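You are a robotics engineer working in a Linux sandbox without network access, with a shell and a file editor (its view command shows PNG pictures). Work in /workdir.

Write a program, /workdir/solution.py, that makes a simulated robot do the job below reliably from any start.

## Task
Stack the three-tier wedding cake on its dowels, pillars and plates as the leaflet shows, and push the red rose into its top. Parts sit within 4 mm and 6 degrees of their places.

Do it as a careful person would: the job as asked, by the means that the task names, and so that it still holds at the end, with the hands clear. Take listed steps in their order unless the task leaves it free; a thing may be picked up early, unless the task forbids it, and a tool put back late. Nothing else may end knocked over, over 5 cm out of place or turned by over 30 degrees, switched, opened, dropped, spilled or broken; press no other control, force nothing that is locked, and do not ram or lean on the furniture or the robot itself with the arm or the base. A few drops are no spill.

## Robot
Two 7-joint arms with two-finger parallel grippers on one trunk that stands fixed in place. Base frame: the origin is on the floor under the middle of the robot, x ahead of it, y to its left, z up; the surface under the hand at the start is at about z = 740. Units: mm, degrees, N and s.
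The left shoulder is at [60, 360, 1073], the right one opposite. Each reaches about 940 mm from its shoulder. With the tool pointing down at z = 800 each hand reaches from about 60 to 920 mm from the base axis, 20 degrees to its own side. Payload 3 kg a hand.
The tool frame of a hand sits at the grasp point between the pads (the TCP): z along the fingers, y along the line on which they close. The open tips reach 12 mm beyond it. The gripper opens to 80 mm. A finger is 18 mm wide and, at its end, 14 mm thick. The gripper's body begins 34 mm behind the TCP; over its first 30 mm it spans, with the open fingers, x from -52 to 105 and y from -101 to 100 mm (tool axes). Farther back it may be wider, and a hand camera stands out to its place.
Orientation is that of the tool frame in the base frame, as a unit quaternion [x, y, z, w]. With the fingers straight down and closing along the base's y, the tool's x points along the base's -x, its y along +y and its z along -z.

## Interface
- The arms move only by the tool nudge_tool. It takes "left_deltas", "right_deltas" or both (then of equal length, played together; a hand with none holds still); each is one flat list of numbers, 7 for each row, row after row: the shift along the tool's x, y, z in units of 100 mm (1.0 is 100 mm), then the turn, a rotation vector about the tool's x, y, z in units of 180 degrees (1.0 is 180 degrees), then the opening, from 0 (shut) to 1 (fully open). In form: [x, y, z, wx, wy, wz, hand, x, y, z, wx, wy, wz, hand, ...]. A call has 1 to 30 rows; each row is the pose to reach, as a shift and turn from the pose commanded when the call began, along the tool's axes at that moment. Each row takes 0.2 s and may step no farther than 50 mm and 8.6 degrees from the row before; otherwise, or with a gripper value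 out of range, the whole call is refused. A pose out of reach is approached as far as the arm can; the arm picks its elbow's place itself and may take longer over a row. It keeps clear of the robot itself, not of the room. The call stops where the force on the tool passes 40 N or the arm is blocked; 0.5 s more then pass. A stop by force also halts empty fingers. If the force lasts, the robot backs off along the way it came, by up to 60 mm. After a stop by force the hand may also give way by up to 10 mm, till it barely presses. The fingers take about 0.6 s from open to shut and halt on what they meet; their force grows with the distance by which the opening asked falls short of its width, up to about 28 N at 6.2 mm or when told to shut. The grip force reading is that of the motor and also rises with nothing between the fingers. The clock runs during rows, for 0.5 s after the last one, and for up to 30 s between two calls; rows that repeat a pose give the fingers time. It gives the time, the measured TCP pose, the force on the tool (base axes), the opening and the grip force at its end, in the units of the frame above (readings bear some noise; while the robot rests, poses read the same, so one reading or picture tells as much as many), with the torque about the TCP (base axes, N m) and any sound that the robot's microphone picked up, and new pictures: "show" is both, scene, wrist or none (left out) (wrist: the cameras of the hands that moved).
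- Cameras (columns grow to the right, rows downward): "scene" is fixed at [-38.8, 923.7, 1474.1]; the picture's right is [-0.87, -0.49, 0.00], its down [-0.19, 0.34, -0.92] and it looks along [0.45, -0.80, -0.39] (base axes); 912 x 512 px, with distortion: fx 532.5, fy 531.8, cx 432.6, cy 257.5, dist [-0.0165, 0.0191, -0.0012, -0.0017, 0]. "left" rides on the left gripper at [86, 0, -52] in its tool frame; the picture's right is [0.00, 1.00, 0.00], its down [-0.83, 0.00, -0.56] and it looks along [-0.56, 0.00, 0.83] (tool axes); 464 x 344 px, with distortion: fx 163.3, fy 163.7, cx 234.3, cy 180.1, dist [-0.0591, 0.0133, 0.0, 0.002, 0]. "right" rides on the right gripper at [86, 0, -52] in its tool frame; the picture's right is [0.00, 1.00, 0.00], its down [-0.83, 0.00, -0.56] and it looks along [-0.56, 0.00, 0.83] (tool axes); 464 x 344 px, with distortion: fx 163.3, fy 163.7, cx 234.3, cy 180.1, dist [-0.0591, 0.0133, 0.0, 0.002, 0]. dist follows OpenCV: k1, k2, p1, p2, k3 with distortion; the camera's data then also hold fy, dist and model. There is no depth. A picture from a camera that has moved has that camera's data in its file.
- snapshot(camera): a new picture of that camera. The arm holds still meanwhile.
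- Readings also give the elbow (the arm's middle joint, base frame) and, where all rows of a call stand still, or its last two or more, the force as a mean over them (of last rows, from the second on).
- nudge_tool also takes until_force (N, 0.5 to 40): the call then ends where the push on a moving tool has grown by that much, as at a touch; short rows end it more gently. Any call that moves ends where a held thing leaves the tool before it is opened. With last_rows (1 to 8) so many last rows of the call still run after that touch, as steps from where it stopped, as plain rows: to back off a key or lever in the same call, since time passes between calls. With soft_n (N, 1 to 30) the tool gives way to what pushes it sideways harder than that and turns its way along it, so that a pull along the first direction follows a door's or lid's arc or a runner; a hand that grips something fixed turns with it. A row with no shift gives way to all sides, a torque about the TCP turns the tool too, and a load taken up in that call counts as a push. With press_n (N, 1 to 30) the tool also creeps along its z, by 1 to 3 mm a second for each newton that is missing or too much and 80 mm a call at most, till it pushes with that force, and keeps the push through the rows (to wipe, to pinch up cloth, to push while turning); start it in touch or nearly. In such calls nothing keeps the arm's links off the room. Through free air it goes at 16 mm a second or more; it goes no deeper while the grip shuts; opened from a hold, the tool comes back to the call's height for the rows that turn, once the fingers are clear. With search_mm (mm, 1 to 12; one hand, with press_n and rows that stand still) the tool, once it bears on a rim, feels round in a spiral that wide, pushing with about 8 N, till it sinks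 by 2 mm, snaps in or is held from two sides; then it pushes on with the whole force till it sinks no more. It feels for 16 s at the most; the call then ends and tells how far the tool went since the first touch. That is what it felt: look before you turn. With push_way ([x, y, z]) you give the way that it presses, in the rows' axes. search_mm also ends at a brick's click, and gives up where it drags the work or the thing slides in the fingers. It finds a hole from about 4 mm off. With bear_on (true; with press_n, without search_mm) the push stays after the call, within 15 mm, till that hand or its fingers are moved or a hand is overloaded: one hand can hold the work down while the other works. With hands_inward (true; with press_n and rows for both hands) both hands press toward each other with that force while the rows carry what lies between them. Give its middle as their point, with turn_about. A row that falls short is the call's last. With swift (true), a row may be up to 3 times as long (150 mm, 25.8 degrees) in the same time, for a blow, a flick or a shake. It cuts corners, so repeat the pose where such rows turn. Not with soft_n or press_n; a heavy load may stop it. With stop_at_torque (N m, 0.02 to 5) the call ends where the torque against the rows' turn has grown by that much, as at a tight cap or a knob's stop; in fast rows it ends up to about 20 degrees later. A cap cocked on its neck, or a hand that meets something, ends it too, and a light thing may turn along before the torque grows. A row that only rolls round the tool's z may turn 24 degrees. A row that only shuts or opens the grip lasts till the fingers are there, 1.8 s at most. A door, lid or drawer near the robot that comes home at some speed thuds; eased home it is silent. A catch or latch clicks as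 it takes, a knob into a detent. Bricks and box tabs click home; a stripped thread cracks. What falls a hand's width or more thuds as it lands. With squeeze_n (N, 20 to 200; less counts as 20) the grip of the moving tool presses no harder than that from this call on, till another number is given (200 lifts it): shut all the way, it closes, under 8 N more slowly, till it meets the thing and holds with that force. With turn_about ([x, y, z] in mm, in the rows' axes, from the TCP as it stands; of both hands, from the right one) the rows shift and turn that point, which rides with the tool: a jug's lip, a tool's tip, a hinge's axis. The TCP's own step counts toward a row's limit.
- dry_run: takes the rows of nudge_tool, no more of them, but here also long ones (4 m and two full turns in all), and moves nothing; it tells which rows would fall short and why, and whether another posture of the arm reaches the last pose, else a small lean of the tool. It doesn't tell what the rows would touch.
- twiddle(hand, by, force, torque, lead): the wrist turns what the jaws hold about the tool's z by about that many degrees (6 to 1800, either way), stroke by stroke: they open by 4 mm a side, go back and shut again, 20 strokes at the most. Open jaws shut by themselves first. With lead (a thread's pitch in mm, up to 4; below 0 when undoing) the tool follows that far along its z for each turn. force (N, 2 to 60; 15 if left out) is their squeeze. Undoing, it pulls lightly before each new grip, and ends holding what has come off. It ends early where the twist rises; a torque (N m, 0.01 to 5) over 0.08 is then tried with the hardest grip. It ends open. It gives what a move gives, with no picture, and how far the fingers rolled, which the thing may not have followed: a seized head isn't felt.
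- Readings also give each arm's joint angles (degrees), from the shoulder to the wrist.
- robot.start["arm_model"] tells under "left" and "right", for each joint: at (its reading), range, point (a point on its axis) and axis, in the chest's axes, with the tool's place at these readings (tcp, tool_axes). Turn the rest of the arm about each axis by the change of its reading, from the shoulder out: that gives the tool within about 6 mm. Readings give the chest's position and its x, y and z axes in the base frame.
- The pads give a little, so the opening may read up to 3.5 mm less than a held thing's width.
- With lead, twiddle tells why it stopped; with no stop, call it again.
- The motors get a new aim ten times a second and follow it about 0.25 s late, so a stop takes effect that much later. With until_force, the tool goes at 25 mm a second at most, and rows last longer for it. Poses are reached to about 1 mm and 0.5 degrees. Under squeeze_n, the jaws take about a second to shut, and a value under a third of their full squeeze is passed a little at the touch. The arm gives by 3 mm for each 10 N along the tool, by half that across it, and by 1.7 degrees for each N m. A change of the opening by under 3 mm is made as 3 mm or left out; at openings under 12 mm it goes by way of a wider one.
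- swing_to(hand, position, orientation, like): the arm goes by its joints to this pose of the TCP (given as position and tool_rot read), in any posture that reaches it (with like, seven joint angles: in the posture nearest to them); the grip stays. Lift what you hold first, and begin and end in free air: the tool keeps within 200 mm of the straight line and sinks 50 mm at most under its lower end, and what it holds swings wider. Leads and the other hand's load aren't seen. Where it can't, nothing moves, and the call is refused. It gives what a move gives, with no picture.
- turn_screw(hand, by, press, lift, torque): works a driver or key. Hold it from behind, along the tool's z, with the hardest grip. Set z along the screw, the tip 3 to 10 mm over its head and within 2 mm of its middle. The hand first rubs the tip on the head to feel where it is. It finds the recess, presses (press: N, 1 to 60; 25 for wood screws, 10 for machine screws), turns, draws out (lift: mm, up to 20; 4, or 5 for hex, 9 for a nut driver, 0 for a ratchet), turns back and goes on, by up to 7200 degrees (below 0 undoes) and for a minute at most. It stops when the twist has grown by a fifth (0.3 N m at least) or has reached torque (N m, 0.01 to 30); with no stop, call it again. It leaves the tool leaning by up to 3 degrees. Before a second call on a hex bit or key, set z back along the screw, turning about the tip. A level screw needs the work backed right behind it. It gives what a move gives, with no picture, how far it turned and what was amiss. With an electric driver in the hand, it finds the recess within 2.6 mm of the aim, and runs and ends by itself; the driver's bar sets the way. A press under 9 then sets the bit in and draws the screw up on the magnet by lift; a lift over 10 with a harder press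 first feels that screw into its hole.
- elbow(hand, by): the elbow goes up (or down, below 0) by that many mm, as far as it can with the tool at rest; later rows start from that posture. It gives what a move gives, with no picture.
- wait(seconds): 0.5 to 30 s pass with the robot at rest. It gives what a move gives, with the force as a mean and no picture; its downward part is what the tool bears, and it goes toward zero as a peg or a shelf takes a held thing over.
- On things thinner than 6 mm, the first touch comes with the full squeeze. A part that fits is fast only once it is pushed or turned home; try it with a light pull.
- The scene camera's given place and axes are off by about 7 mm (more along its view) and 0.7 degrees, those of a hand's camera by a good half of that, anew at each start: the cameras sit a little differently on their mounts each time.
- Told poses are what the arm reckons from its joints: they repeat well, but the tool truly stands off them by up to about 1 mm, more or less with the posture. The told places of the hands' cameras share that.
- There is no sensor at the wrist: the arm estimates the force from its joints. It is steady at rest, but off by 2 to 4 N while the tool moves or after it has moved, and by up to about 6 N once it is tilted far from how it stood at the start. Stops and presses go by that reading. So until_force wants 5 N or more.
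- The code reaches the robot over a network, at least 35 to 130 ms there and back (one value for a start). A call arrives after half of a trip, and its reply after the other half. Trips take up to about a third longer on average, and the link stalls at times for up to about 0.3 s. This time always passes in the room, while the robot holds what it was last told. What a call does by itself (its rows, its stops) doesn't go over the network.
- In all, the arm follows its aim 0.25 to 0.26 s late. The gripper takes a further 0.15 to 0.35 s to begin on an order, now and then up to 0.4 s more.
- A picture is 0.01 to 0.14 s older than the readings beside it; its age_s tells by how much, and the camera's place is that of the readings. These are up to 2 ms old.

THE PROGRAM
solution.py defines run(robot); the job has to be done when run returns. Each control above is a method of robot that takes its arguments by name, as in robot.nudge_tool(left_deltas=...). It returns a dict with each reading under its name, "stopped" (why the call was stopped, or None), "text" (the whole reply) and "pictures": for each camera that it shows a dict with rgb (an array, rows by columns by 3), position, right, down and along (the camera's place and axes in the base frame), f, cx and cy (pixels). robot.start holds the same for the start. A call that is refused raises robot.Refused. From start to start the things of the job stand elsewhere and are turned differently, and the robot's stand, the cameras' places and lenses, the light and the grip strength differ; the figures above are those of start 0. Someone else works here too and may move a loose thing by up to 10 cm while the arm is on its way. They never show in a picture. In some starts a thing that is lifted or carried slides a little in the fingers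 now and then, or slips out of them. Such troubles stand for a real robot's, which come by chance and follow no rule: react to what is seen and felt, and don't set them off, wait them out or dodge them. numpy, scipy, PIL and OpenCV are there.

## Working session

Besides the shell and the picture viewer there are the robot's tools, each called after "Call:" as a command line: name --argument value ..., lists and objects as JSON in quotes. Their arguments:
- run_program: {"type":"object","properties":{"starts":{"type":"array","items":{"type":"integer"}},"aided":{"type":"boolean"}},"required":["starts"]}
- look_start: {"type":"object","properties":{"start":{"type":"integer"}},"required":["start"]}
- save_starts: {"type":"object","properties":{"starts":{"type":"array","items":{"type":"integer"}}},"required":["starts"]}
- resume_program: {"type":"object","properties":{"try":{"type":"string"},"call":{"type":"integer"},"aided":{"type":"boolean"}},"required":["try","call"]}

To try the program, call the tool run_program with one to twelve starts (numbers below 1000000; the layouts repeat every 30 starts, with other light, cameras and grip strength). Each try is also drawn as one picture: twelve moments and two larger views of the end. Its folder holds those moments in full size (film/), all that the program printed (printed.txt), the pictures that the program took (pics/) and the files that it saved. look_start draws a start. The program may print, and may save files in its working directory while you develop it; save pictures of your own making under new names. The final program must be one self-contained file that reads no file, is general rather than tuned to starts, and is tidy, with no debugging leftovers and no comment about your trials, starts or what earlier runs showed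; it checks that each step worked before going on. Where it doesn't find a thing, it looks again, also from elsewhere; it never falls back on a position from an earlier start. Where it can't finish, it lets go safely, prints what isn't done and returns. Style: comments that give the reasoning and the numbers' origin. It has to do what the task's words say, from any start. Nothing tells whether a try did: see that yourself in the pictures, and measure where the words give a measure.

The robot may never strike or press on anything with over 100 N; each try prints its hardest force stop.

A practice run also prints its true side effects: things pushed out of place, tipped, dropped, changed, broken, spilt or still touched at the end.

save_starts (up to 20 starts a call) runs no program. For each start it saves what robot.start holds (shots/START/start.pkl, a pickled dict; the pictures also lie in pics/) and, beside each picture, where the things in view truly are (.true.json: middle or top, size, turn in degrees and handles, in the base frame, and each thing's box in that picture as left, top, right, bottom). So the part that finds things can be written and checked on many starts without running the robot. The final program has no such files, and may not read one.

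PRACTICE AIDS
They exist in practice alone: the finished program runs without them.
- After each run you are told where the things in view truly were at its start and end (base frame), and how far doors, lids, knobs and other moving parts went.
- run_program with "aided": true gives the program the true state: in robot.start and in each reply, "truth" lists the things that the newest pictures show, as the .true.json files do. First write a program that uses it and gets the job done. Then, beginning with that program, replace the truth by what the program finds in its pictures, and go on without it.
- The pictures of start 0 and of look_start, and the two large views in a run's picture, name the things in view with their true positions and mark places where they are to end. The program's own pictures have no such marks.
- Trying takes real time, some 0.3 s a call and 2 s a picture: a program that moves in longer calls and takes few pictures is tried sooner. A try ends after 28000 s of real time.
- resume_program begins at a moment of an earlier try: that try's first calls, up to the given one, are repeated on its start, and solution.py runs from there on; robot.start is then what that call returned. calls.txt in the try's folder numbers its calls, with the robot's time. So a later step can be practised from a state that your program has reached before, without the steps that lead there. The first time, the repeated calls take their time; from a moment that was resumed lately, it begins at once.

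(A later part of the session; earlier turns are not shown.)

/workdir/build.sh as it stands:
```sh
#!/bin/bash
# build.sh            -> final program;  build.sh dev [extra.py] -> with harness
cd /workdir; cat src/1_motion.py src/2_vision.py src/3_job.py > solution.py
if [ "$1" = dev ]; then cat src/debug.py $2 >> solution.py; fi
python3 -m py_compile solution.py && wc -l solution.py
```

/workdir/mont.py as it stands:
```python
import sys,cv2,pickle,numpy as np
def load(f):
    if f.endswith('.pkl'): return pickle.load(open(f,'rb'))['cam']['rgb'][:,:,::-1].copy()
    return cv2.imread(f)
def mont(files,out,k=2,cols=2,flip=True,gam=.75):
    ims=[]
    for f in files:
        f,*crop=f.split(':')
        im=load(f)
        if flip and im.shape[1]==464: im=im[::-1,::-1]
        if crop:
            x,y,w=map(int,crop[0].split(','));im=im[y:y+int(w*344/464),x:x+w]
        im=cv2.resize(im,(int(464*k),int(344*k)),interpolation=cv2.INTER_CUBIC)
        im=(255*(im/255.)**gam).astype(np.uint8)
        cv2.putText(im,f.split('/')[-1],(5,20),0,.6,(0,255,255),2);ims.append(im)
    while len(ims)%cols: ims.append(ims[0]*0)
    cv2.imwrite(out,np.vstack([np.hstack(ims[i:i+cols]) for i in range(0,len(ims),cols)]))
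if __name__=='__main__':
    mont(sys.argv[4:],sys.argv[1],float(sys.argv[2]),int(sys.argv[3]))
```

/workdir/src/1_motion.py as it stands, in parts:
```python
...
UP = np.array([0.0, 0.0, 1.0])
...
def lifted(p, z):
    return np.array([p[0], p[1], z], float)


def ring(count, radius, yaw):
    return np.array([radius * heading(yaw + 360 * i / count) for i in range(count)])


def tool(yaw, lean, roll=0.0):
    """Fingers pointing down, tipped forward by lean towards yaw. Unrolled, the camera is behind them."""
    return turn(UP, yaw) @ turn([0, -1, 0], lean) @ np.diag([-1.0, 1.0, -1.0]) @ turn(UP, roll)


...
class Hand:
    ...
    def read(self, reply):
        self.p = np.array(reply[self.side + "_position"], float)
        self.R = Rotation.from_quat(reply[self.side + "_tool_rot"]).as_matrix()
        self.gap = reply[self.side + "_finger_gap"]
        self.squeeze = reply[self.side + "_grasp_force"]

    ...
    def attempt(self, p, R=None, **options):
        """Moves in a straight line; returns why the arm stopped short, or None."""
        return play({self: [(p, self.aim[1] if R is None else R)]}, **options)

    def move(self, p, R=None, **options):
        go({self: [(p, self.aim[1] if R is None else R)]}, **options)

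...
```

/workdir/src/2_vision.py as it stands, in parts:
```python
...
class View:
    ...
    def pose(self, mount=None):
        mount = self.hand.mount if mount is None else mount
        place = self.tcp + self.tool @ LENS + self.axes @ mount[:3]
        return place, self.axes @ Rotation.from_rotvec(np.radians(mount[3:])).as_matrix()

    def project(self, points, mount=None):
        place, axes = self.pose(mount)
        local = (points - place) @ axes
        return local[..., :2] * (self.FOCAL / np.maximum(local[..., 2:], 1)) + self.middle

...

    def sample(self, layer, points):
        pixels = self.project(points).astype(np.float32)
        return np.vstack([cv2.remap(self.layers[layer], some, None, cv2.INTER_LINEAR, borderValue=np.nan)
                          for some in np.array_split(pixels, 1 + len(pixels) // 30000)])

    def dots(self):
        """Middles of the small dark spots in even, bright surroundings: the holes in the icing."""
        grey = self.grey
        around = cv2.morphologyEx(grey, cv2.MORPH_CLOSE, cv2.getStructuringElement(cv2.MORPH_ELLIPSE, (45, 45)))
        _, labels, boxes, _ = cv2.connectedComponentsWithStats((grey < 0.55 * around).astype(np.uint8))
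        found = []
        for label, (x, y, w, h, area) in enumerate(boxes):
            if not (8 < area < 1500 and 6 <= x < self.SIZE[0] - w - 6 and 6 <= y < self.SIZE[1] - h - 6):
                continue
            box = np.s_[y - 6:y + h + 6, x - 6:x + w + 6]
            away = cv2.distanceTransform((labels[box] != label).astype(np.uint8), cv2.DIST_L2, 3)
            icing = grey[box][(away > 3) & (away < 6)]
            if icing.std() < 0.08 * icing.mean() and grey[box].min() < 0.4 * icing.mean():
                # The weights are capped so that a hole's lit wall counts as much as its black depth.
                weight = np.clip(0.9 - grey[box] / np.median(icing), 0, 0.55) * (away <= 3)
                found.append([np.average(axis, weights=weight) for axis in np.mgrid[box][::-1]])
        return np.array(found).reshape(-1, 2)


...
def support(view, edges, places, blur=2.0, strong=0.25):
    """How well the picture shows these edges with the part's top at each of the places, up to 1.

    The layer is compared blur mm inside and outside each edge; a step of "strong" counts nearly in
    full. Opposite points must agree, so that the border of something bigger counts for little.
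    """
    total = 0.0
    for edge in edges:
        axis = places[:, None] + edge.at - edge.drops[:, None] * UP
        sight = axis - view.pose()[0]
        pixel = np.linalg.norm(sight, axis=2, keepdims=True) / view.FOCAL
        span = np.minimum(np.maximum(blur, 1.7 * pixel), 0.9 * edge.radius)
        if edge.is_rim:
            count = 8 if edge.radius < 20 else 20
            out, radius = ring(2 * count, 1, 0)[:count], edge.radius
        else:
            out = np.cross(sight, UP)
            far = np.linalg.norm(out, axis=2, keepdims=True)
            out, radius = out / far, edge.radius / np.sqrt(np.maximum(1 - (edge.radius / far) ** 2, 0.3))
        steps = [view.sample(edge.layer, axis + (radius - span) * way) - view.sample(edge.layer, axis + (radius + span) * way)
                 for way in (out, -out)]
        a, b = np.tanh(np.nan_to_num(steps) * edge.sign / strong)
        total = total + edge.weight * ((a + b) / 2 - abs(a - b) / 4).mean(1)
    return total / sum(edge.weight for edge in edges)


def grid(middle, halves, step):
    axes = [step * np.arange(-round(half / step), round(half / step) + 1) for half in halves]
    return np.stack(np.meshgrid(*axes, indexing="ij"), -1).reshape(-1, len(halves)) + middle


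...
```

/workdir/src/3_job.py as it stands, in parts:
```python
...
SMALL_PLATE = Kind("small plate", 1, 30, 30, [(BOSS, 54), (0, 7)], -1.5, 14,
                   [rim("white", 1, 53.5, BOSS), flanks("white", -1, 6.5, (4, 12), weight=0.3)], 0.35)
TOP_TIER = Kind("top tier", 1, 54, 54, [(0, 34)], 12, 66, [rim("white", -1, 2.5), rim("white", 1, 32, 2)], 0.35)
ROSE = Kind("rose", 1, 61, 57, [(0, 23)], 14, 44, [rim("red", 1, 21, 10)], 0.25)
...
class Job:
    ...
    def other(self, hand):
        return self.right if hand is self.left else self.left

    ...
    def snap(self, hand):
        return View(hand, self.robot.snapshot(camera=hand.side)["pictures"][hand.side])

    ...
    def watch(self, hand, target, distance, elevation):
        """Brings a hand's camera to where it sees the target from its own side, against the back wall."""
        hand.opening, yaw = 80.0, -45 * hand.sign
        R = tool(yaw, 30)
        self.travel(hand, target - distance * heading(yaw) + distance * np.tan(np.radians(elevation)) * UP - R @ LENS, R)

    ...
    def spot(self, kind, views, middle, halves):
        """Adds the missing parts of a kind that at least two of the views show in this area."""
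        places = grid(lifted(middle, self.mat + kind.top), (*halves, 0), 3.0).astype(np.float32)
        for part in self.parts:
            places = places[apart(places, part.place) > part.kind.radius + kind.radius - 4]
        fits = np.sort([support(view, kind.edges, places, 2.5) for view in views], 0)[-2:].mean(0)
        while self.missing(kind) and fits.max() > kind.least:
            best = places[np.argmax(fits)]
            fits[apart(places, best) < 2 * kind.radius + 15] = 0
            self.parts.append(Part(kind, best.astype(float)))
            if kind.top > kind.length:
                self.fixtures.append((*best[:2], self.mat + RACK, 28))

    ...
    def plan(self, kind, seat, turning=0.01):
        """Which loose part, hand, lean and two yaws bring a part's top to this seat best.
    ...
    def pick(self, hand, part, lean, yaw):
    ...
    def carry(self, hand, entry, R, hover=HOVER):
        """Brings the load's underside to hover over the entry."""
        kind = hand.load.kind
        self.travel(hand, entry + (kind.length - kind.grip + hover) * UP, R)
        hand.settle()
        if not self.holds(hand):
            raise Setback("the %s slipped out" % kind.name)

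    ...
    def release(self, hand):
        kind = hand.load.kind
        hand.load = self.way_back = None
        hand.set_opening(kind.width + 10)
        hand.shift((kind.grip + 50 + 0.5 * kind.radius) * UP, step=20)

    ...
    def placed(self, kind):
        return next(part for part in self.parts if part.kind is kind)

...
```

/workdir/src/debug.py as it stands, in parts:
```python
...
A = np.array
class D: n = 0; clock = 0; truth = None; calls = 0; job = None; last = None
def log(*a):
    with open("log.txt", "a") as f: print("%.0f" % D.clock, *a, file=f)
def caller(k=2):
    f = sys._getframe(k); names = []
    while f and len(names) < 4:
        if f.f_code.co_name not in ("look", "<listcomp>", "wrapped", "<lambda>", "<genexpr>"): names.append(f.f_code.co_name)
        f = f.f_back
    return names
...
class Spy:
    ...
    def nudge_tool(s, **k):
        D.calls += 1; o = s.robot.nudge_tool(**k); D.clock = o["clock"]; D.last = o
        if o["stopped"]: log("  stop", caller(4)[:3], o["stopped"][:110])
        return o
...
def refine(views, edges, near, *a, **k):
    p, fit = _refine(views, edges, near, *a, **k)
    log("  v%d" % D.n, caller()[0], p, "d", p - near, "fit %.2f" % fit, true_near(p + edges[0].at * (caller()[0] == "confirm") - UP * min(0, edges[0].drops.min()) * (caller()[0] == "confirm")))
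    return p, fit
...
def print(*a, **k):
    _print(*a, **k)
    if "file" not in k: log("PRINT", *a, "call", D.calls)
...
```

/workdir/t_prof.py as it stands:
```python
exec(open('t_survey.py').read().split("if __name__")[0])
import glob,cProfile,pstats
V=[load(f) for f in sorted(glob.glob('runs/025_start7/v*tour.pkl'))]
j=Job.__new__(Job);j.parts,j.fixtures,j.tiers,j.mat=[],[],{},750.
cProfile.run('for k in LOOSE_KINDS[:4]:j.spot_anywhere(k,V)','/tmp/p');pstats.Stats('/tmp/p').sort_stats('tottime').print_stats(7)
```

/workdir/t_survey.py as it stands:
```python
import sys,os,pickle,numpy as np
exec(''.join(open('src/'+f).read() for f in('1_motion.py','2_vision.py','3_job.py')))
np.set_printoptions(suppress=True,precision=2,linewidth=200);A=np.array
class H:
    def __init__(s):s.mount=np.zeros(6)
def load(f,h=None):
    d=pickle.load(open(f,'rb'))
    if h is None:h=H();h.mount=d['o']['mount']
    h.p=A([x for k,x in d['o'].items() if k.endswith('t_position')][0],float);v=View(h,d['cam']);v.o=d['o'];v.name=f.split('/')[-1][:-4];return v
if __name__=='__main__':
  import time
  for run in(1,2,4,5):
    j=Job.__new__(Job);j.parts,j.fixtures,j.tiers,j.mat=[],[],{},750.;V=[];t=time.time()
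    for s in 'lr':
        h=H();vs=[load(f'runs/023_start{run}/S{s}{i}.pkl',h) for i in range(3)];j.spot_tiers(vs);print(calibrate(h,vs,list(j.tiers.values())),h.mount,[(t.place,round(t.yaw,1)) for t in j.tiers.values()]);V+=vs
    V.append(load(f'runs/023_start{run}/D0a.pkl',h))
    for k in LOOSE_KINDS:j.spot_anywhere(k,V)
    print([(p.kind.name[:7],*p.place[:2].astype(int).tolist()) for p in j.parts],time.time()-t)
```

```bash
cd /workdir; python3 - <<'E'
s=open('src/2_vision.py').read()
def rep(a,b):
    global s
    assert s.count(a)==1,a
    s=s.replace(a,b)
rep("grey[box].min() < 0.4 * icing.mean()","grey[box][away == 0].min() < 0.4 * np.median(icing)")
i=s.index("    def sample(");j=s.index("    def dots(")
s=s[:i]+'''    def sample(self, layer, x, y, z):
        """The layer's values at points given in the camera's axes; NaN outside the picture."""
        scale = self.FOCAL / np.maximum(z, 1)
        columns, rows = x * scale + self.SIZE[0] / 2, y * scale + self.SIZE[1] / 2
        return cv2.remap(self.layers[layer], columns, rows, cv2.INTER_LINEAR, borderValue=np.nan)

'''+s[j:]
i=s.index("    total = 0.0\n    for edge in edges");j=s.index("def grid(")
s=s[:i]+'''    if len(places) > 2000:
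        return np.concatenate([support(view, edges, half, blur, strong) for half in np.array_split(places, 2)])
    place, axes = view.pose()

    def local(vectors):
        """In the camera's axes, with the three coordinates first."""
        return (vectors @ axes).T.astype(np.float32, order="C")

    total, tops = 0.0, local(places - place)[:, None]
    for edge in edges:
        axis = tops + local(edge.at - edge.drops[:, None] * UP)[..., None]
        pixel = np.linalg.norm(axis, axis=0) / view.FOCAL
        span = np.minimum(np.maximum(blur, 1.7 * pixel), 0.9 * float(edge.radius))
        if edge.is_rim:
            count = 8 if edge.radius < 20 else 20
            out, radius = local(ring(2 * count, 1, 0)[:count])[..., None], float(edge.radius)
        else:
            # The flanks lie across the line of sight, and a little wider than the radius from close by.
            out = local(np.cross(places + edge.at - place, UP))[:, None]
            far = np.maximum(np.linalg.norm(out, axis=0), 1.5 * edge.radius)
            out, radius = out / far, edge.radius / np.sqrt(1 - (edge.radius / far) ** 2)
        steps = [view.sample(edge.layer, *axis + (radius - span) * way) - view.sample(edge.layer, *axis + (radius + span) * way)
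                 for way in (out, -out)]
        a, b = np.tanh(np.nan_to_num(steps) * (edge.sign / strong))
        total = total + edge.weight * ((a + b) / 2 - abs(a - b) / 4).mean(0)
    return total / sum(edge.weight for edge in edges)


'''+s[j:]
open('src/2_vision.py','w').write(s)
s=open('src/3_job.py').read()
rep(", 3.0).astype(np.float32)",", 3.0)");rep("best.astype(float)","best")
open('src/3_job.py','w').write(s)
E
echo "print([(p.kind.name[:7],*p.place[:2].astype(int).tolist()) for p in j.parts])" >> t_prof.py; python3 t_prof.py | tail -14 | cut -c1-400;./build.sh dev x1.py
```

```text
   Ordered by: internal time
   List reduced from 101 to 7 due to restriction <7>

   ncalls  tottime  percall  cumtime  percall filename:lineno(function)
  2016/32    0.906    0.000    2.879    0.090 <string>:317(support)
     9216    0.817    0.000    0.817    0.000 {remap}
     9216    0.269    0.000    1.086    0.000 <string>:278(sample)
     1024    0.079    0.000    0.079    0.000 <string>:262(pose)
    16384    0.071    0.000    0.082    0.000 <string>:34(heading)


[('long do', 630, -261), ('long do', 627, -120), ('long do', 630, -165), ('long do', 633, -213), ('short d', 780, -117), ('short d', 831, -117), ('short d', 624, -114), ('long pi', 699, -117), ('long pi', 696, -180), ('long pi', 696, -303), ('long pi', 693, -240), ('short p', 630, 48), ('short p', 627, 108), ('short p', 624, -12)]
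1107 solution.py
```

```bash
cd /workdir; sed -i 's/> part.kind.radius + kind.radius - 4\]/> max(part.kind.radius + kind.radius - 4, 18)]/' src/3_job.py; python3 t_survey.py 2>&1 | grep bottom | cut -c1-520 | tail -2; ./build.sh dev x1.py
```

```text
[('bottom ', 795, 49), ('middle ', 700, 319), ('long do', 630, -162), ('long do', 630, -213), ('long do', 630, -114), ('long do', 633, -261), ('short d', 777, -114), ('short d', 828, -114), ('short d', 876, -114), ('long pi', 696, -117), ('long pi', 696, -177), ('long pi', 696, -300), ('long pi', 696, -240), ('short p', 630, -12), ('short p', 630, 108), ('short p', 630, 48), ('large p', 828, -255), ('small p', 858, 372), ('top tie', 864, 237), ('rose', 630, -312)] 5.9452197551727295
[('bottom ', 794, 49), ('middle ', 699, 318), ('long do', 630, -165), ('long do', 630, -210), ('long do', 630, -114), ('long do', 633, -261), ('short d', 780, -114), ('short d', 828, -114), ('short d', 876, -114), ('long pi', 696, -117), ('long pi', 696, -177), ('long pi', 696, -240), ('long pi', 696, -300), ('short p', 630, 108), ('short p', 630, -12), ('short p', 630, 48), ('large p', 828, -255), ('small p', 861, 375), ('top tie', 867, 240), ('rose', 630, -312)] 4.9810614585876465
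1107 solution.py
```

Call:
run_program --starts '[8]' --aided true

```text
start 8: the program ran to its end; ended at 156 s after 92 calls; force stops 0; side effects: none; picture: runs/027_start8/film.png
truly, at the start (base frame, mm): bottom cake tier middle [795.0, 50.0, 796.0], turned -90.0 degrees; long cake dowel middle [630.0, -115.0, 814.0], turned -90.0 degrees; long cake pillar middle [697.0, -115.0, 780.0], turned -90.0 degrees; long cake dowel middle [630.0, -163.0, 814.0], turned -90.0 degrees; long cake pillar middle [697.0, -177.0, 780.0], turned -90.0 degrees; long cake dowel middle [630.0, -211.0, 814.0], turned -90.0 degrees; long cake pillar middle [697.0, -239.0, 780.0], turned -90.0 degrees; long cake dowel middle [630.0, -259.0, 814.0], turned -90.0 degrees; long cake pillar middle [697.0, -301.0, 780.0], turned -90.0 degrees; large separator plate middle [830.0, -255.0, 765.0], turned -90.0 degrees; middle cake tier middle [700.0, 320.0, 808.0], turned -90.0 degrees; short cake dowel middle [780.0, -115.0, 797.0], turned -90.0 degrees; short cake pillar middle [630.0, 110.0, 772.0], turned -90.0 degrees; short cake dowel middle [830.0, -115.0, 797.0], turned -90.0 degrees; short cake pillar middle [630.0, 50.0, 772.0], turned -90.0 degrees; short cake dowel middle [880.0, -115.0, 797.0], turned -90.0 degrees
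truly, at the end (base frame, mm): bottom cake tier middle [795.0, 50.0, 796.0], turned -90.0 degrees; long cake dowel middle [630.0, -115.0, 814.0], turned -90.0 degrees; long cake pillar middle [697.0, -115.0, 780.0], turned -90.0 degrees; long cake dowel middle [630.0, -163.0, 814.0], turned -90.0 degrees; long cake pillar middle [697.0, -177.0, 780.0], turned -90.0 degrees; long cake dowel middle [630.0, -211.0, 814.0], turned -90.0 degrees; long cake pillar middle [697.0, -239.0, 780.0], turned -90.0 degrees; long cake dowel middle [630.0, -259.0, 814.0], turned -90.0 degrees; long cake pillar middle [697.0, -301.0, 780.0], turned -90.0 degrees; large separator plate middle [830.0, -255.0, 765.0], turned -90.0 degrees; middle cake tier middle [700.0, 320.0, 808.0], turned -90.0 degrees; short cake dowel middle [780.0, -115.0, 797.0], turned -90.0 degrees; short cake pillar middle [630.0, 110.0, 772.0], turned -90.0 degrees; short cake dowel middle [830.0, -115.0, 797.0], turned -90.0 degrees; short cake pillar middle [630.0, 50.0, 772.0], turned -90.0 degrees; short cake dowel middle [880.0, -115.0, 797.0], turned -90.0 degrees
Done: survey
Done: p
Gave up: the top tier is not to be seen at its place. Not done: top, rose.
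```

```bash
cd /workdir; R=$(ls -d runs/*_start8 | tail -1); tail -n +11 $R/log.txt | cut -c1-200;  ls $R | grep ^v | tr '\n' ' '
```

```text
32 PRINT Done: survey call 18
32 plan small plate [861.  375.  780.2] left lean 25 yaws -22 -22 call 18
50   v10 inspect [860.5 375.5 780.2] d [-0.5  0.5  0. ] fit 0.84 
57   picked gap 12.6 F 34.9 q [ -8  57   8  78  12  24 -38]
62   carried [ 794.7   49.3 1073.7] gap 12.6 F 35.4 q [20 34  4 78 -4 43  3]
66 turned -0.40640033961766164 [20 34  5 78 -4 43  2]
66   v11 pegs 119.5 fit 0.74 
69 turned -56.40640033961766 [  4  44  24  62   5  64 -60]
69   v12 pegs 64.0 fit 0.72 
74 turned 55.59359966038234 [ 36  43 -14  61 -13  64  64]
74   v13 pegs 55.0 fit 0.72 
87 PRINT Done: p call 43
92   v15 inspect [861.4 376.4 780.2] d [0.9 0.9 0. ] fit 0.75 
92 plan top tier [867.  240.  804.2] left lean 25 yaws 22 -22 call 47
97   v17 inspect [866.4 240.  804.2] d [-0.6  0.   0. ] fit 0.83 
104   stop ['attempt', 'set_opening', 'pick'] stopped in row 3 (left hand): the held thing left the tool; the commanded pose is now the measured one
108   picked gap 56.4 F 4.9 q [ 24  61 -21  72   5  30  35]
112   carried [861.3 376.5 839.4] gap 56.4 F 4.8 q [-10  54  11  79   7  25 -34]
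120   stop ['attempt', 'lower', 'seat'] stopped in row 3 (left hand): the force on the tool changed by as much as was asked; the commanded pose now li
122   stop ['attempt', 'lower', 'seat'] stopped in row 3 (left hand): the held thing left the tool; the commanded pose is now the measured one
122   lower stopped at [861.8 376.3 813.6] goal 810.2
125   v19 confirm [862.5 376.4 820.2] d [1.1 0.  0. ] fit 0.78 
125 plan top tier [861.4 376.4 820.2] left lean 25 yaws -22 -22 call 71
130   v21 inspect [862.2 377.1 820.2] d [0.9 0.7 0. ] fit 0.78 
138   picked gap 59.6 F 4.7 q [-10  54  11  79   6  25 -34]
142   carried [794.4  49.8 902.1] gap 60.0 F 5.3 q [22 45  1 85 -2 25  2]
144   stop ['attempt', 'lower', 'top'] stopped in row 2 (left hand): the force on the tool changed by as much as was asked; the commanded pose now li
144   stop ['attempt', 'lower', 'top'] stopped in row 2 (left hand): the force on the tool changed by as much as was asked; the commanded pose now li
144   lower stopped at [794.4  49.7 900.8] goal 883.8
148   v22 confirm [796.2  49.1 895.8] d [ 1.5 -0.5  0. ] fit 0.05 
150   v23 confirm [799.7  44.1 895.8] d [ 5.  -5.5  0. ] fit 0.02 
152   v24 confirm [796.2  53.4 895.8] d [1.5 3.9 0. ] fit 0.03 
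152 PRINT Gave up: the top tier is not to be seen at its place. Not done: top, rose. call 91
156 end cpu 13 calls 92 pics 24
v001_tour.pkl v002_tour.pkl v003_tour.pkl v004_tour.pkl v005_tour.pkl v006_tour.pkl v007_tour.pkl v008_tour.pkl v009_inspect.pkl v010_inspect.pkl v011_show_plate.pkl v012_show_plate.pkl v013_show_plate.pkl v014_inspect.pkl v015_inspect.pkl v016_inspect.pkl v017_inspect.pkl v018_fit_top_tier.pkl v019_confirm.pkl v020_inspect.pkl v021_inspect.pkl v022_confirm.pkl v023_confirm.pkl v024_confirm.pkl 
```

```bash
cd /workdir; R=runs/027_start8; python3 mont.py v/a.png 1.0 4 $R/v011* $R/v013* $R/v017* $R/v018* $R/v019* $R/v021* $R/v022* $R/v023*; sed -n '58,72p;84,90p' $R/calls.txt | cut -c1-260
```

```text
58 107.6 s nudge_tool
59 110.7 s nudge_tool
60 111.7 s nudge_tool
61 111.8 s snapshot
62 112.9 s nudge_tool
63 114.3 s nudge_tool
64 115.7 s nudge_tool
65 117.2 s nudge_tool
66 118.6 s nudge_tool
67 119.8 s nudge_tool
68 121.7 s nudge_tool
69 123.3 s nudge_tool
70 125.0 s nudge_tool
71 125.0 s snapshot
72 127.5 s nudge_tool
84 144.5 s nudge_tool
85 146.2 s nudge_tool
86 147.8 s nudge_tool
87 147.9 s snapshot
88 149.7 s nudge_tool
89 149.8 s snapshot
90 151.9 s nudge_tool
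```

View /workdir/v/a.png

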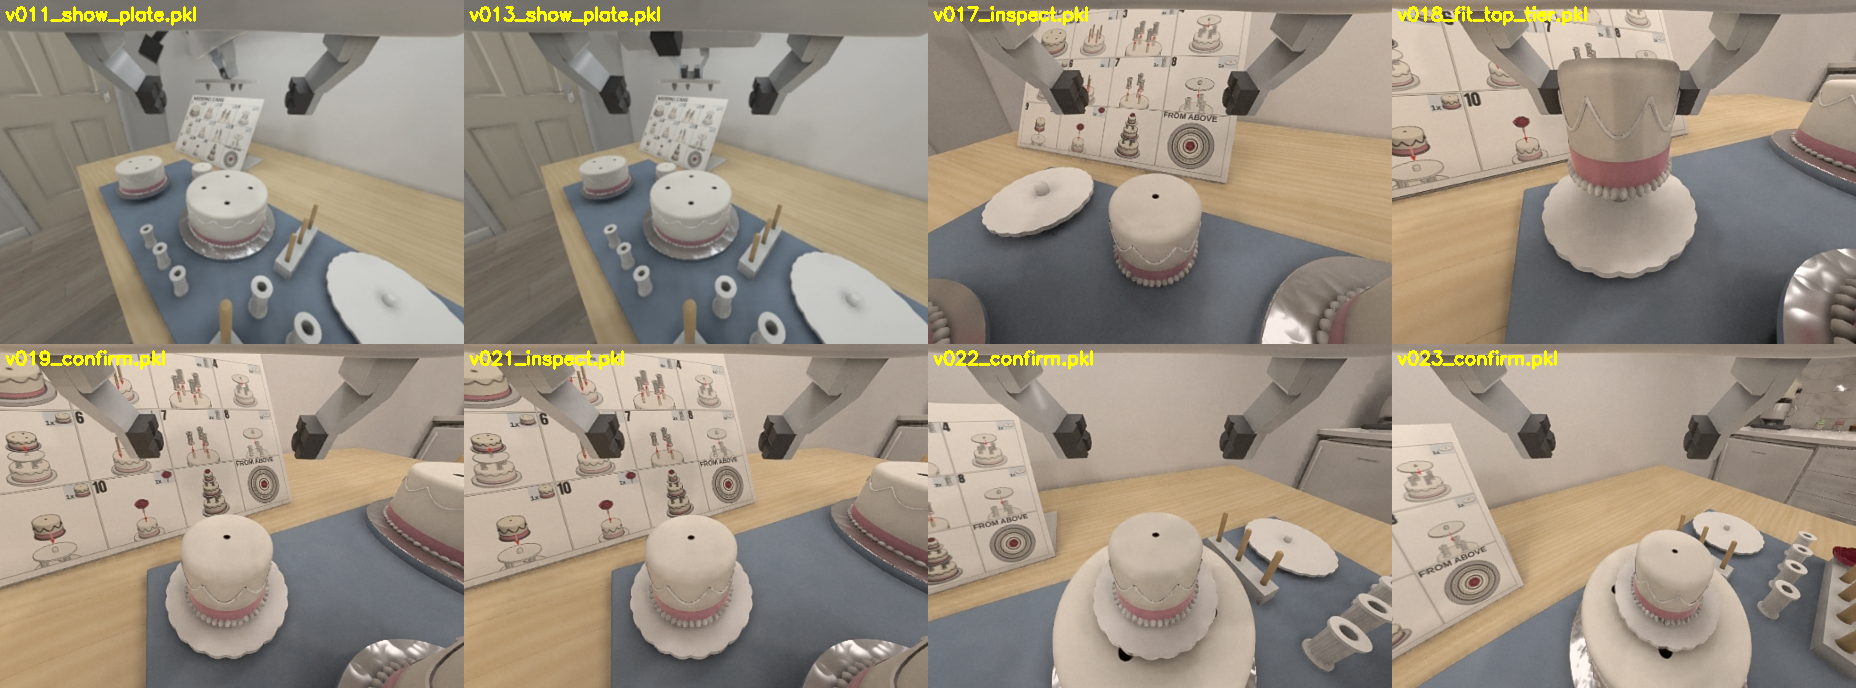

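```bash
cd /workdir; cat > lib.py <<'E'
exec(open('t_survey.py').read().split("if __name__")[0])
import glob
def L(run,n): return load(glob.glob(f'runs/{run}*/v{n:03d}*')[0])
def overlay(v,circles,k=3,crop=None,half=110):
    im=cv2.cvtColor((255*(v.grey/255).clip(0,1)**.8).astype(np.uint8),cv2.COLOR_GRAY2BGR)
    c=v.project(A(crop if crop is not None else circles[0][0],float)).astype(int);o=(c-half).clip(0,A(v.SIZE)-2*half)
    im=cv2.resize(im[o[1]:o[1]+2*half,o[0]:o[0]+2*half],None,fx=k,fy=k,interpolation=cv2.INTER_CUBIC)
    for p,r in circles:
        for u in v.project(A(p,float)+ring(36 if r>8 else 12,r,0)): cv2.circle(im,tuple(((u-o+.5)*k).astype(int).tolist()),1,(0,0,255),-1)
    return im[::-1,::-1].copy()
E
python3 - <<'E'
exec(open('lib.py').read())
r='027_start8'
for a,b,p in((16,17,[865,240,804]),(20,21,[862,377,820]),(22,23,[795,50,912]),(23,24,[795,50,912])):
    print(refine([L(r,a),L(r,b)],TOP_TIER.edges,p,6,6), refine([L(r,b)],TOP_TIER.edges,p,6,6), refine([L(r,b)],TOP_TIER.edges[:1],p,6,0))
v=L(r,18);print(v.tcp)
ims=[overlay(v,[(v.tcp+12*UP,33),(v.tcp-42*UP,33)],crop=v.tcp-25*UP),overlay(L(r,17),[([866.4,240,804],32),([866.4,240,804],2.5),([866.4,240,750],33)]),overlay(L(r,21),[([862.2,377.1,820.2],32),([862.2,377.1,766],33),([861.4,376.4,766],54)])]
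cv2.imwrite('v/a.png',np.hstack(ims))
E
```

```text
(array([865.15, 240.  , 805.5 ]), np.float32(0.8579737)) (array([862.55, 238.7 , 807.8 ]), np.float32(0.90316904)) (array([866.35, 240.35, 804.  ]), np.float32(0.99999994))
(array([860.7 , 377.15, 821.65]), np.float32(0.80376256)) (array([859.15, 378.  , 823.15]), np.float32(0.8137835)) (array([862.5, 376.7, 820. ]), np.float32(0.9999999))
(array([793.65,  50.  , 912.85]), np.float32(0.7287013)) (array([793.85,  50.  , 913.15]), np.float32(0.73302543)) (array([794.35,  49.  , 912.  ]), np.float32(0.99999976))
(array([793.5 ,  50.2 , 913.35]), np.float32(0.74931234)) (array([792.95,  50.15, 913.7 ]), np.float32(0.7441938)) (array([794.65,  50.7 , 912.  ]), np.float32(0.9999999))
[861.3 376.5 839.4]
```

View /workdir/v/a.png

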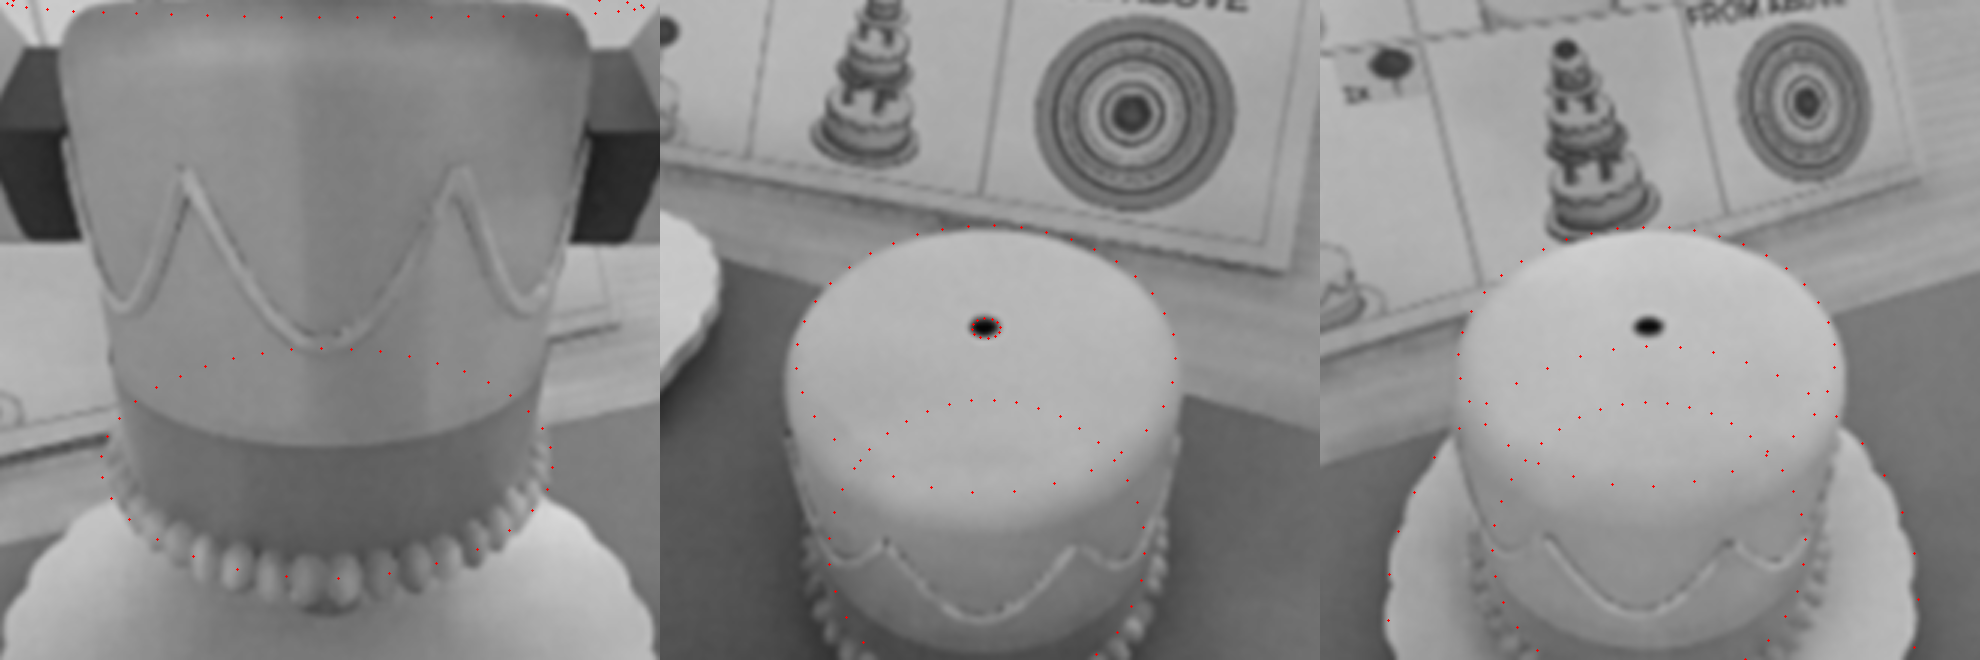

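```bash
cd /workdir; sed -i 's/Kind("top tier", 1, 54, 54, \[(0, 34)\], 12, 66, \[rim("white", -1, 2.5), rim("white", 1, 32, 2)\]/Kind("top tier", 1, 55.5, 55.5, [(0, 34)], 13.5, 66, [rim("white", -1, 2.5), rim("white", 1, 32, 3)]/' src/3_job.py
python3 - <<'E'
s=open('src/debug.py').read()
s=s.replace('''        if o["stopped"]: log(''','''        for key in o:
            if "sound" in key or "heard" in key: log("  SOUND", caller(4)[:3], o[key])
        if o["stopped"]: log(''')
open('src/debug.py','w').write(s)
E
cat > x2.py <<'E'
STATE = pickle.load(open('/workdir/runs/027_start8/state_p.pkl', 'rb'))
def CUSTOM(job):
    def top():
        h = job.left; h.opening = 56; h.load = job.placed(TOP_TIER)
        h.move(lifted(h.aim[0], 825))
        for i in range(12):
            s = h.attempt(h.aim[0] - 1.5 * UP, step=1.5, hold=3); log("z", h.aim[0][2].round(1), "lag %.1f" % (h.p[2] - h.aim[0][2]), A(D.last["left_mean force"]), h.gap, h.squeeze, [l for l in D.last["text"].split("\n") if ":" not in l or "sound" in l][:2])
            if i in (5, 8, 11): job.snap(h)
        job.release(h); job.snap(h); job.park = lambda h: None
    return [("top", top)]
E
./build.sh dev x2.py
```

```text
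1095 solution.py
```

Call:
resume_program --try "027_start8" --call 61

```text
start 8: the program ran to its end; ended at 136 s after 20 calls; force stops 0; side effects: none; picture: runs/028_start8/film.png
truly, at the start (base frame, mm): bottom cake tier middle [795.0, 50.0, 796.0], turned -90.0 degrees; long cake dowel middle [630.0, -115.0, 814.0], turned -90.0 degrees; long cake pillar middle [697.0, -115.0, 780.0], turned -90.0 degrees; long cake dowel middle [630.0, -163.0, 814.0], turned -90.0 degrees; long cake pillar middle [697.0, -177.0, 780.0], turned -90.0 degrees; long cake dowel middle [630.0, -211.0, 814.0], turned -90.0 degrees; long cake pillar middle [697.0, -239.0, 780.0], turned -90.0 degrees; long cake dowel middle [630.0, -259.0, 814.0], turned -90.0 degrees; long cake pillar middle [697.0, -301.0, 780.0], turned -90.0 degrees; large separator plate middle [830.0, -255.0, 765.0], turned -90.0 degrees; middle cake tier middle [700.0, 320.0, 808.0], turned -90.0 degrees; short cake dowel middle [780.0, -115.0, 797.0], turned -90.0 degrees; short cake pillar middle [630.0, 110.0, 772.0], turned -90.0 degrees; short cake dowel middle [830.0, -115.0, 797.0], turned -90.0 degrees; short cake pillar middle [630.0, 50.0, 772.0], turned -90.0 degrees; short cake dowel middle [880.0, -115.0, 797.0], turned -90.0 degrees
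truly, at the end (base frame, mm): bottom cake tier middle [795.0, 50.0, 796.0], turned -90.0 degrees; long cake dowel middle [630.0, -115.0, 814.0], turned -90.0 degrees; long cake pillar middle [697.0, -115.0, 780.0], turned -90.0 degrees; long cake dowel middle [630.0, -163.0, 814.0], turned -90.0 degrees; long cake pillar middle [697.0, -177.0, 780.0], turned -90.0 degrees; long cake dowel middle [630.0, -211.0, 814.0], turned -90.0 degrees; long cake pillar middle [697.0, -239.0, 780.0], turned -90.0 degrees; long cake dowel middle [630.0, -259.0, 814.0], turned -90.0 degrees; long cake pillar middle [697.0, -301.0, 780.0], turned -90.0 degrees; large separator plate middle [830.0, -255.0, 765.0], turned -90.0 degrees; middle cake tier middle [700.0, 320.0, 808.0], turned -90.0 degrees; short cake dowel middle [780.0, -115.0, 797.0], turned -90.0 degrees; short cake pillar middle [630.0, 110.0, 772.0], turned -90.0 degrees; short cake dowel middle [830.0, -115.0, 797.0], turned -90.0 degrees; short cake pillar middle [630.0, 50.0, 772.0], turned -90.0 degrees; short cake dowel middle [880.0, -115.0, 797.0], turned -90.0 degrees
Done: top
```

```bash
cd /workdir; R=$(ls -d runs/*_start8 | tail -1); cat $R/log.txt | cut -c1-220
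cat > x3.py <<'E'
STATE = pickle.load(open('/workdir/runs/027_start8/state_p.pkl', 'rb'))
def CUSTOM(job):
    def rose():
        t = job.placed(TOP_TIER); t.place = A([794, 50, 913.3]); job.parts.remove(job.placed(SMALL_PLATE))
        part, hand, lean, first, yaw = job.plan(ROSE, t.place + 30 * UP)
        job.pick(hand, part, lean, first); job.snap(hand); job.carry(hand, t.place, tool(yaw, lean)); job.snap(hand)
        w = job.other(hand); job.watch(w, t.place + 15 * UP, 260, 12); job.snap(w); job.watch(w, t.place + 15 * UP, 215, 18); job.snap(w); job.park = lambda h: None
    return [("rose", rose)]
E
./build.sh dev x3.py
```

```text
115 z 823.5 lag 0.3 [-0.4  0.  -2.3] 56.4 5.0 []
117 z 822.0 lag 0.2 [-0.5  0.1 -2.5] 56.4 4.5 []
118 z 820.5 lag -0.2 [-0.1 -0.1 -2.5] 56.4 5.2 []
120 z 819.0 lag -0.1 [-0.6  0.2 -2.8] 56.4 4.5 []
121 z 817.5 lag 0.6 [-1.1  0.  -2. ] 56.4 4.3 []
122 z 816.0 lag 1.9 [-1.5 -0.3  1. ] 56.2 3.3 []
124   stop ['attempt', 'top', 'g'] stopped in row 4 (left hand): the held thing left the tool; the commanded pose is now the measured one
124 z 817.2 lag 0.0 [-1.7 -0.7  1.7] 56.4 4.8 []
126 z 815.7 lag 1.5 [-1.9 -0.2  1.3] 56.4 4.4 []
127 z 814.2 lag 2.8 [-1.6 -0.5  2.5] 56.2 4.5 []
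129 z 812.7 lag 3.2 [-2.   0.1  3.1] 56.4 4.3 []
130 z 811.2 lag 2.9 [-1.3 -0.1  4.2] 56.4 5.1 []
132 z 809.7 lag 2.2 [-1.1 -1.2  4.9] 56.2 4.2 []
136 PRINT Done: top call 63
136 end cpu 0 calls 63 pics 4
1093 solution.py
```

Call:
resume_program --try "027_start8" --call 91

```text
start 8: the program ran to its end; ended at 187 s after 18 calls; force stops 0; side effects: top rose is still touched; picture: runs/029_start8/film.png
truly, at the start (base frame, mm): bottom cake tier middle [795.0, 50.0, 796.0], turned -90.0 degrees; long cake dowel middle [630.0, -115.0, 814.0], turned -90.0 degrees; long cake pillar middle [697.0, -115.0, 780.0], turned -90.0 degrees; long cake dowel middle [630.0, -163.0, 814.0], turned -90.0 degrees; long cake pillar middle [697.0, -177.0, 780.0], turned -90.0 degrees; long cake dowel middle [630.0, -211.0, 814.0], turned -90.0 degrees; long cake pillar middle [697.0, -239.0, 780.0], turned -90.0 degrees; long cake dowel middle [630.0, -259.0, 814.0], turned -90.0 degrees; long cake pillar middle [697.0, -301.0, 780.0], turned -90.0 degrees; large separator plate middle [830.0, -255.0, 765.0], turned -90.0 degrees; middle cake tier middle [700.0, 320.0, 808.0], turned -90.0 degrees; short cake dowel middle [780.0, -115.0, 797.0], turned -90.0 degrees; short cake pillar middle [630.0, 110.0, 772.0], turned -90.0 degrees; short cake dowel middle [830.0, -115.0, 797.0], turned -90.0 degrees; short cake pillar middle [630.0, 50.0, 772.0], turned -90.0 degrees; short cake dowel middle [880.0, -115.0, 797.0], turned -90.0 degrees
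truly, at the end (base frame, mm): bottom cake tier middle [795.0, 50.0, 796.0], turned -90.0 degrees; long cake dowel middle [630.0, -115.0, 814.0], turned -90.0 degrees; long cake pillar middle [697.0, -115.0, 780.0], turned -90.0 degrees; long cake dowel middle [630.0, -163.0, 814.0], turned -90.0 degrees; long cake pillar middle [697.0, -177.0, 780.0], turned -90.0 degrees; long cake dowel middle [630.0, -211.0, 814.0], turned -90.0 degrees; long cake pillar middle [697.0, -239.0, 780.0], turned -90.0 degrees; long cake dowel middle [630.0, -259.0, 814.0], turned -90.0 degrees; long cake pillar middle [697.0, -301.0, 780.0], turned -90.0 degrees; large separator plate middle [830.0, -255.0, 765.0], turned -90.0 degrees; middle cake tier middle [700.0, 320.0, 808.0], turned -90.0 degrees; short cake dowel middle [780.0, -115.0, 797.0], turned -90.0 degrees; short cake pillar middle [630.0, 110.0, 772.0], turned -90.0 degrees; short cake dowel middle [830.0, -115.0, 797.0], turned -90.0 degrees; short cake pillar middle [630.0, 50.0, 772.0], turned -90.0 degrees; short cake dowel middle [880.0, -115.0, 797.0], turned -90.0 degrees
Gave up: the left arm fell short. Not done: rose.
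```

```bash
cd /workdir; R=$(ls -d runs/*_start8 | tail -1); cat $R/log.txt | cut -c1-220; python3 mont.py v/a.png 1.3 3 $R/v001*:120,100,232 $R/v002*:120,100,232 $R/v003*:120,20,232 $R/v004*:120,20,232 $R/v005*:120,20,232 $R/v006*:120,20,232
```

```text
0 plan rose [ 630.  -312.   811.2] right lean 30 yaws 45 30 call 44
164   v2 inspect [ 629.  -316.   811.2] d [-1. -4.  0.] fit 0.73 
172   picked gap 43.2 F 34.7 q [   8   25   -2  127   78   20 -112]
177   carried [794.   50.2 974.5] gap 43.2 F 35.1 q [ 42  48 -18  72  21  32 -12]
180 PRINT Gave up: the left arm fell short. Not done: rose. call 59
187 end cpu 1 calls 61 pics 4[ WARN:0@0.015] global loadsave.cpp:275 findDecoder imread_('runs/029_start8/v001*'): can't open/read file: check file path/integrity
Traceback (most recent call last):
  File "/workdir/mont.py", line 19, in <module>
    mont(sys.argv[4:],sys.argv[1],float(sys.argv[2]),int(sys.argv[3]))
    ~~~~^^^^^^^^^^^^^^^^^^^^^^^^^^^^^^^^^^^^^^^^^^^^^^^^^^^^^^^^^^^^^^
  File "/workdir/mont.py", line 10, in mont
    if flip and im.shape[1]==464: im=im[::-1,::-1]
                ^^^^^^^^
AttributeError: 'NoneType' object has no attribute 'shape'
```

View /workdir/v/a.png

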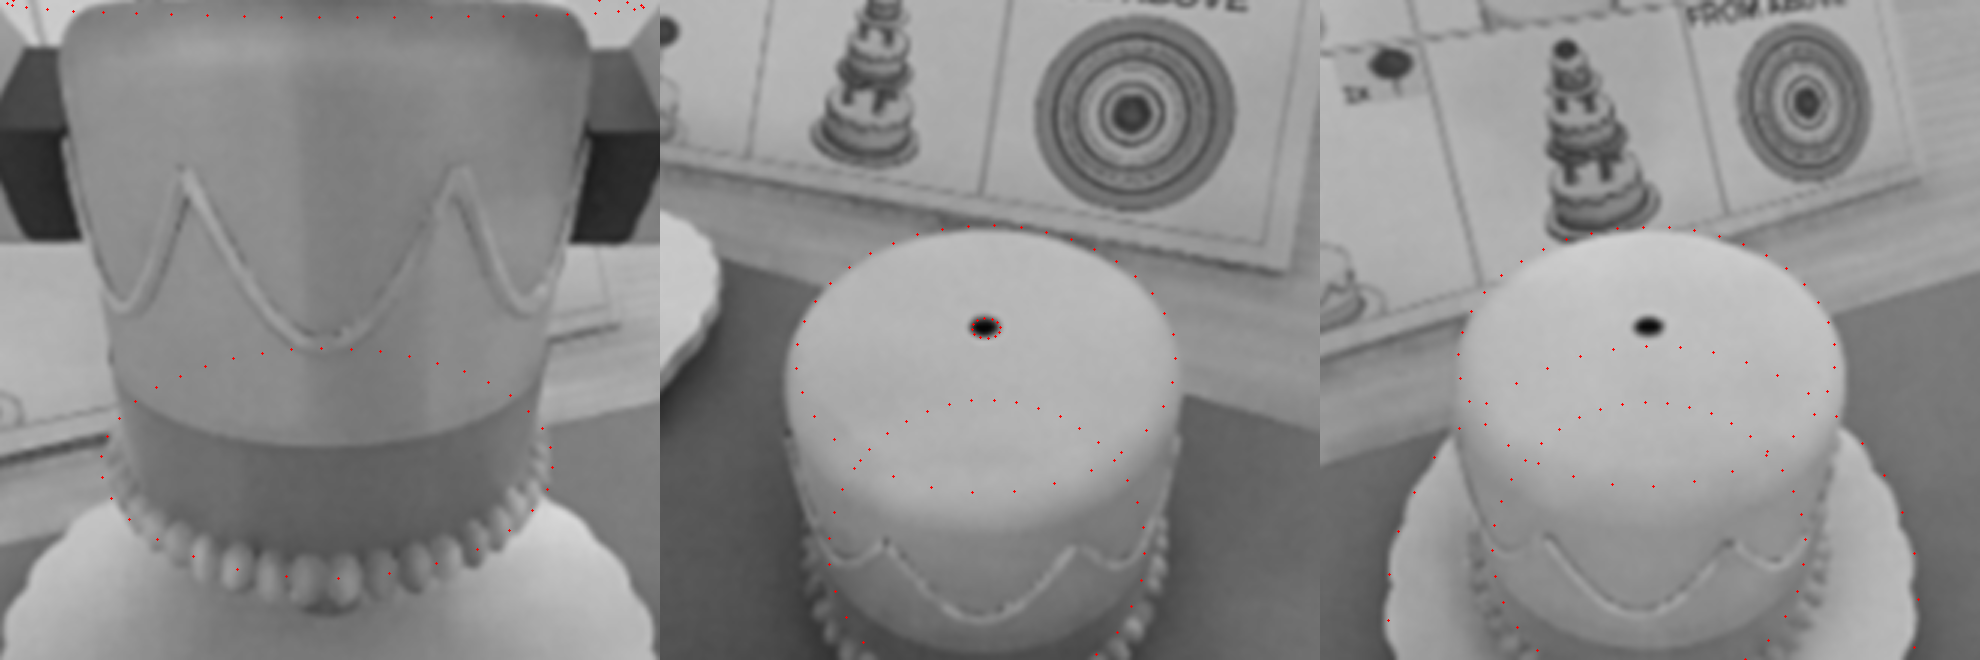

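```bash
cd /workdir; sed -i 's/        im=load(f)/        import glob;f=sorted(glob.glob(f))[0];im=load(f)/' mont.py; R=runs/029_start8; Q=runs/028_start8; python3 mont.py v/a.png 1.0 4 "$Q/v001*" "$Q/v002*" "$Q/v003*" "$Q/v004*" "$R/v001*:120,100,232" "$R/v002*:120,100,232" "$R/v003*:120,20,232" "$R/v004*:120,20,232"; python3 - <<'E'
exec(open('lib.py').read())
print(refine([L('028',4)],TOP_TIER.edges,[862,377,821.5],6,6), refine([L('028',4)],TOP_TIER.edges[:1],[862,377,821.5],6,0))
E
tail -8 $R/calls.txt; ls $R/film
```

```text
(array([857.7 , 378.  , 824.15]), np.float32(0.82256377)) (array([860.5, 377. , 821.5]), np.float32(0.99999994))
102 172.0 s nudge_tool
103 172.1 s snapshot
104 176.2 s nudge_tool
105 177.2 s nudge_tool
106 177.3 s snapshot
107 179.7 s nudge_tool
108 182.6 s nudge_tool
109 186.9 s nudge_tool
00_112s.png
01_119s.png
02_125s.png
03_125s.png
04_133s.png
05_141s.png
06_150s.png
07_161s.png
08_171s.png
09_171s.png
10_180s.png
11_187s.png
```

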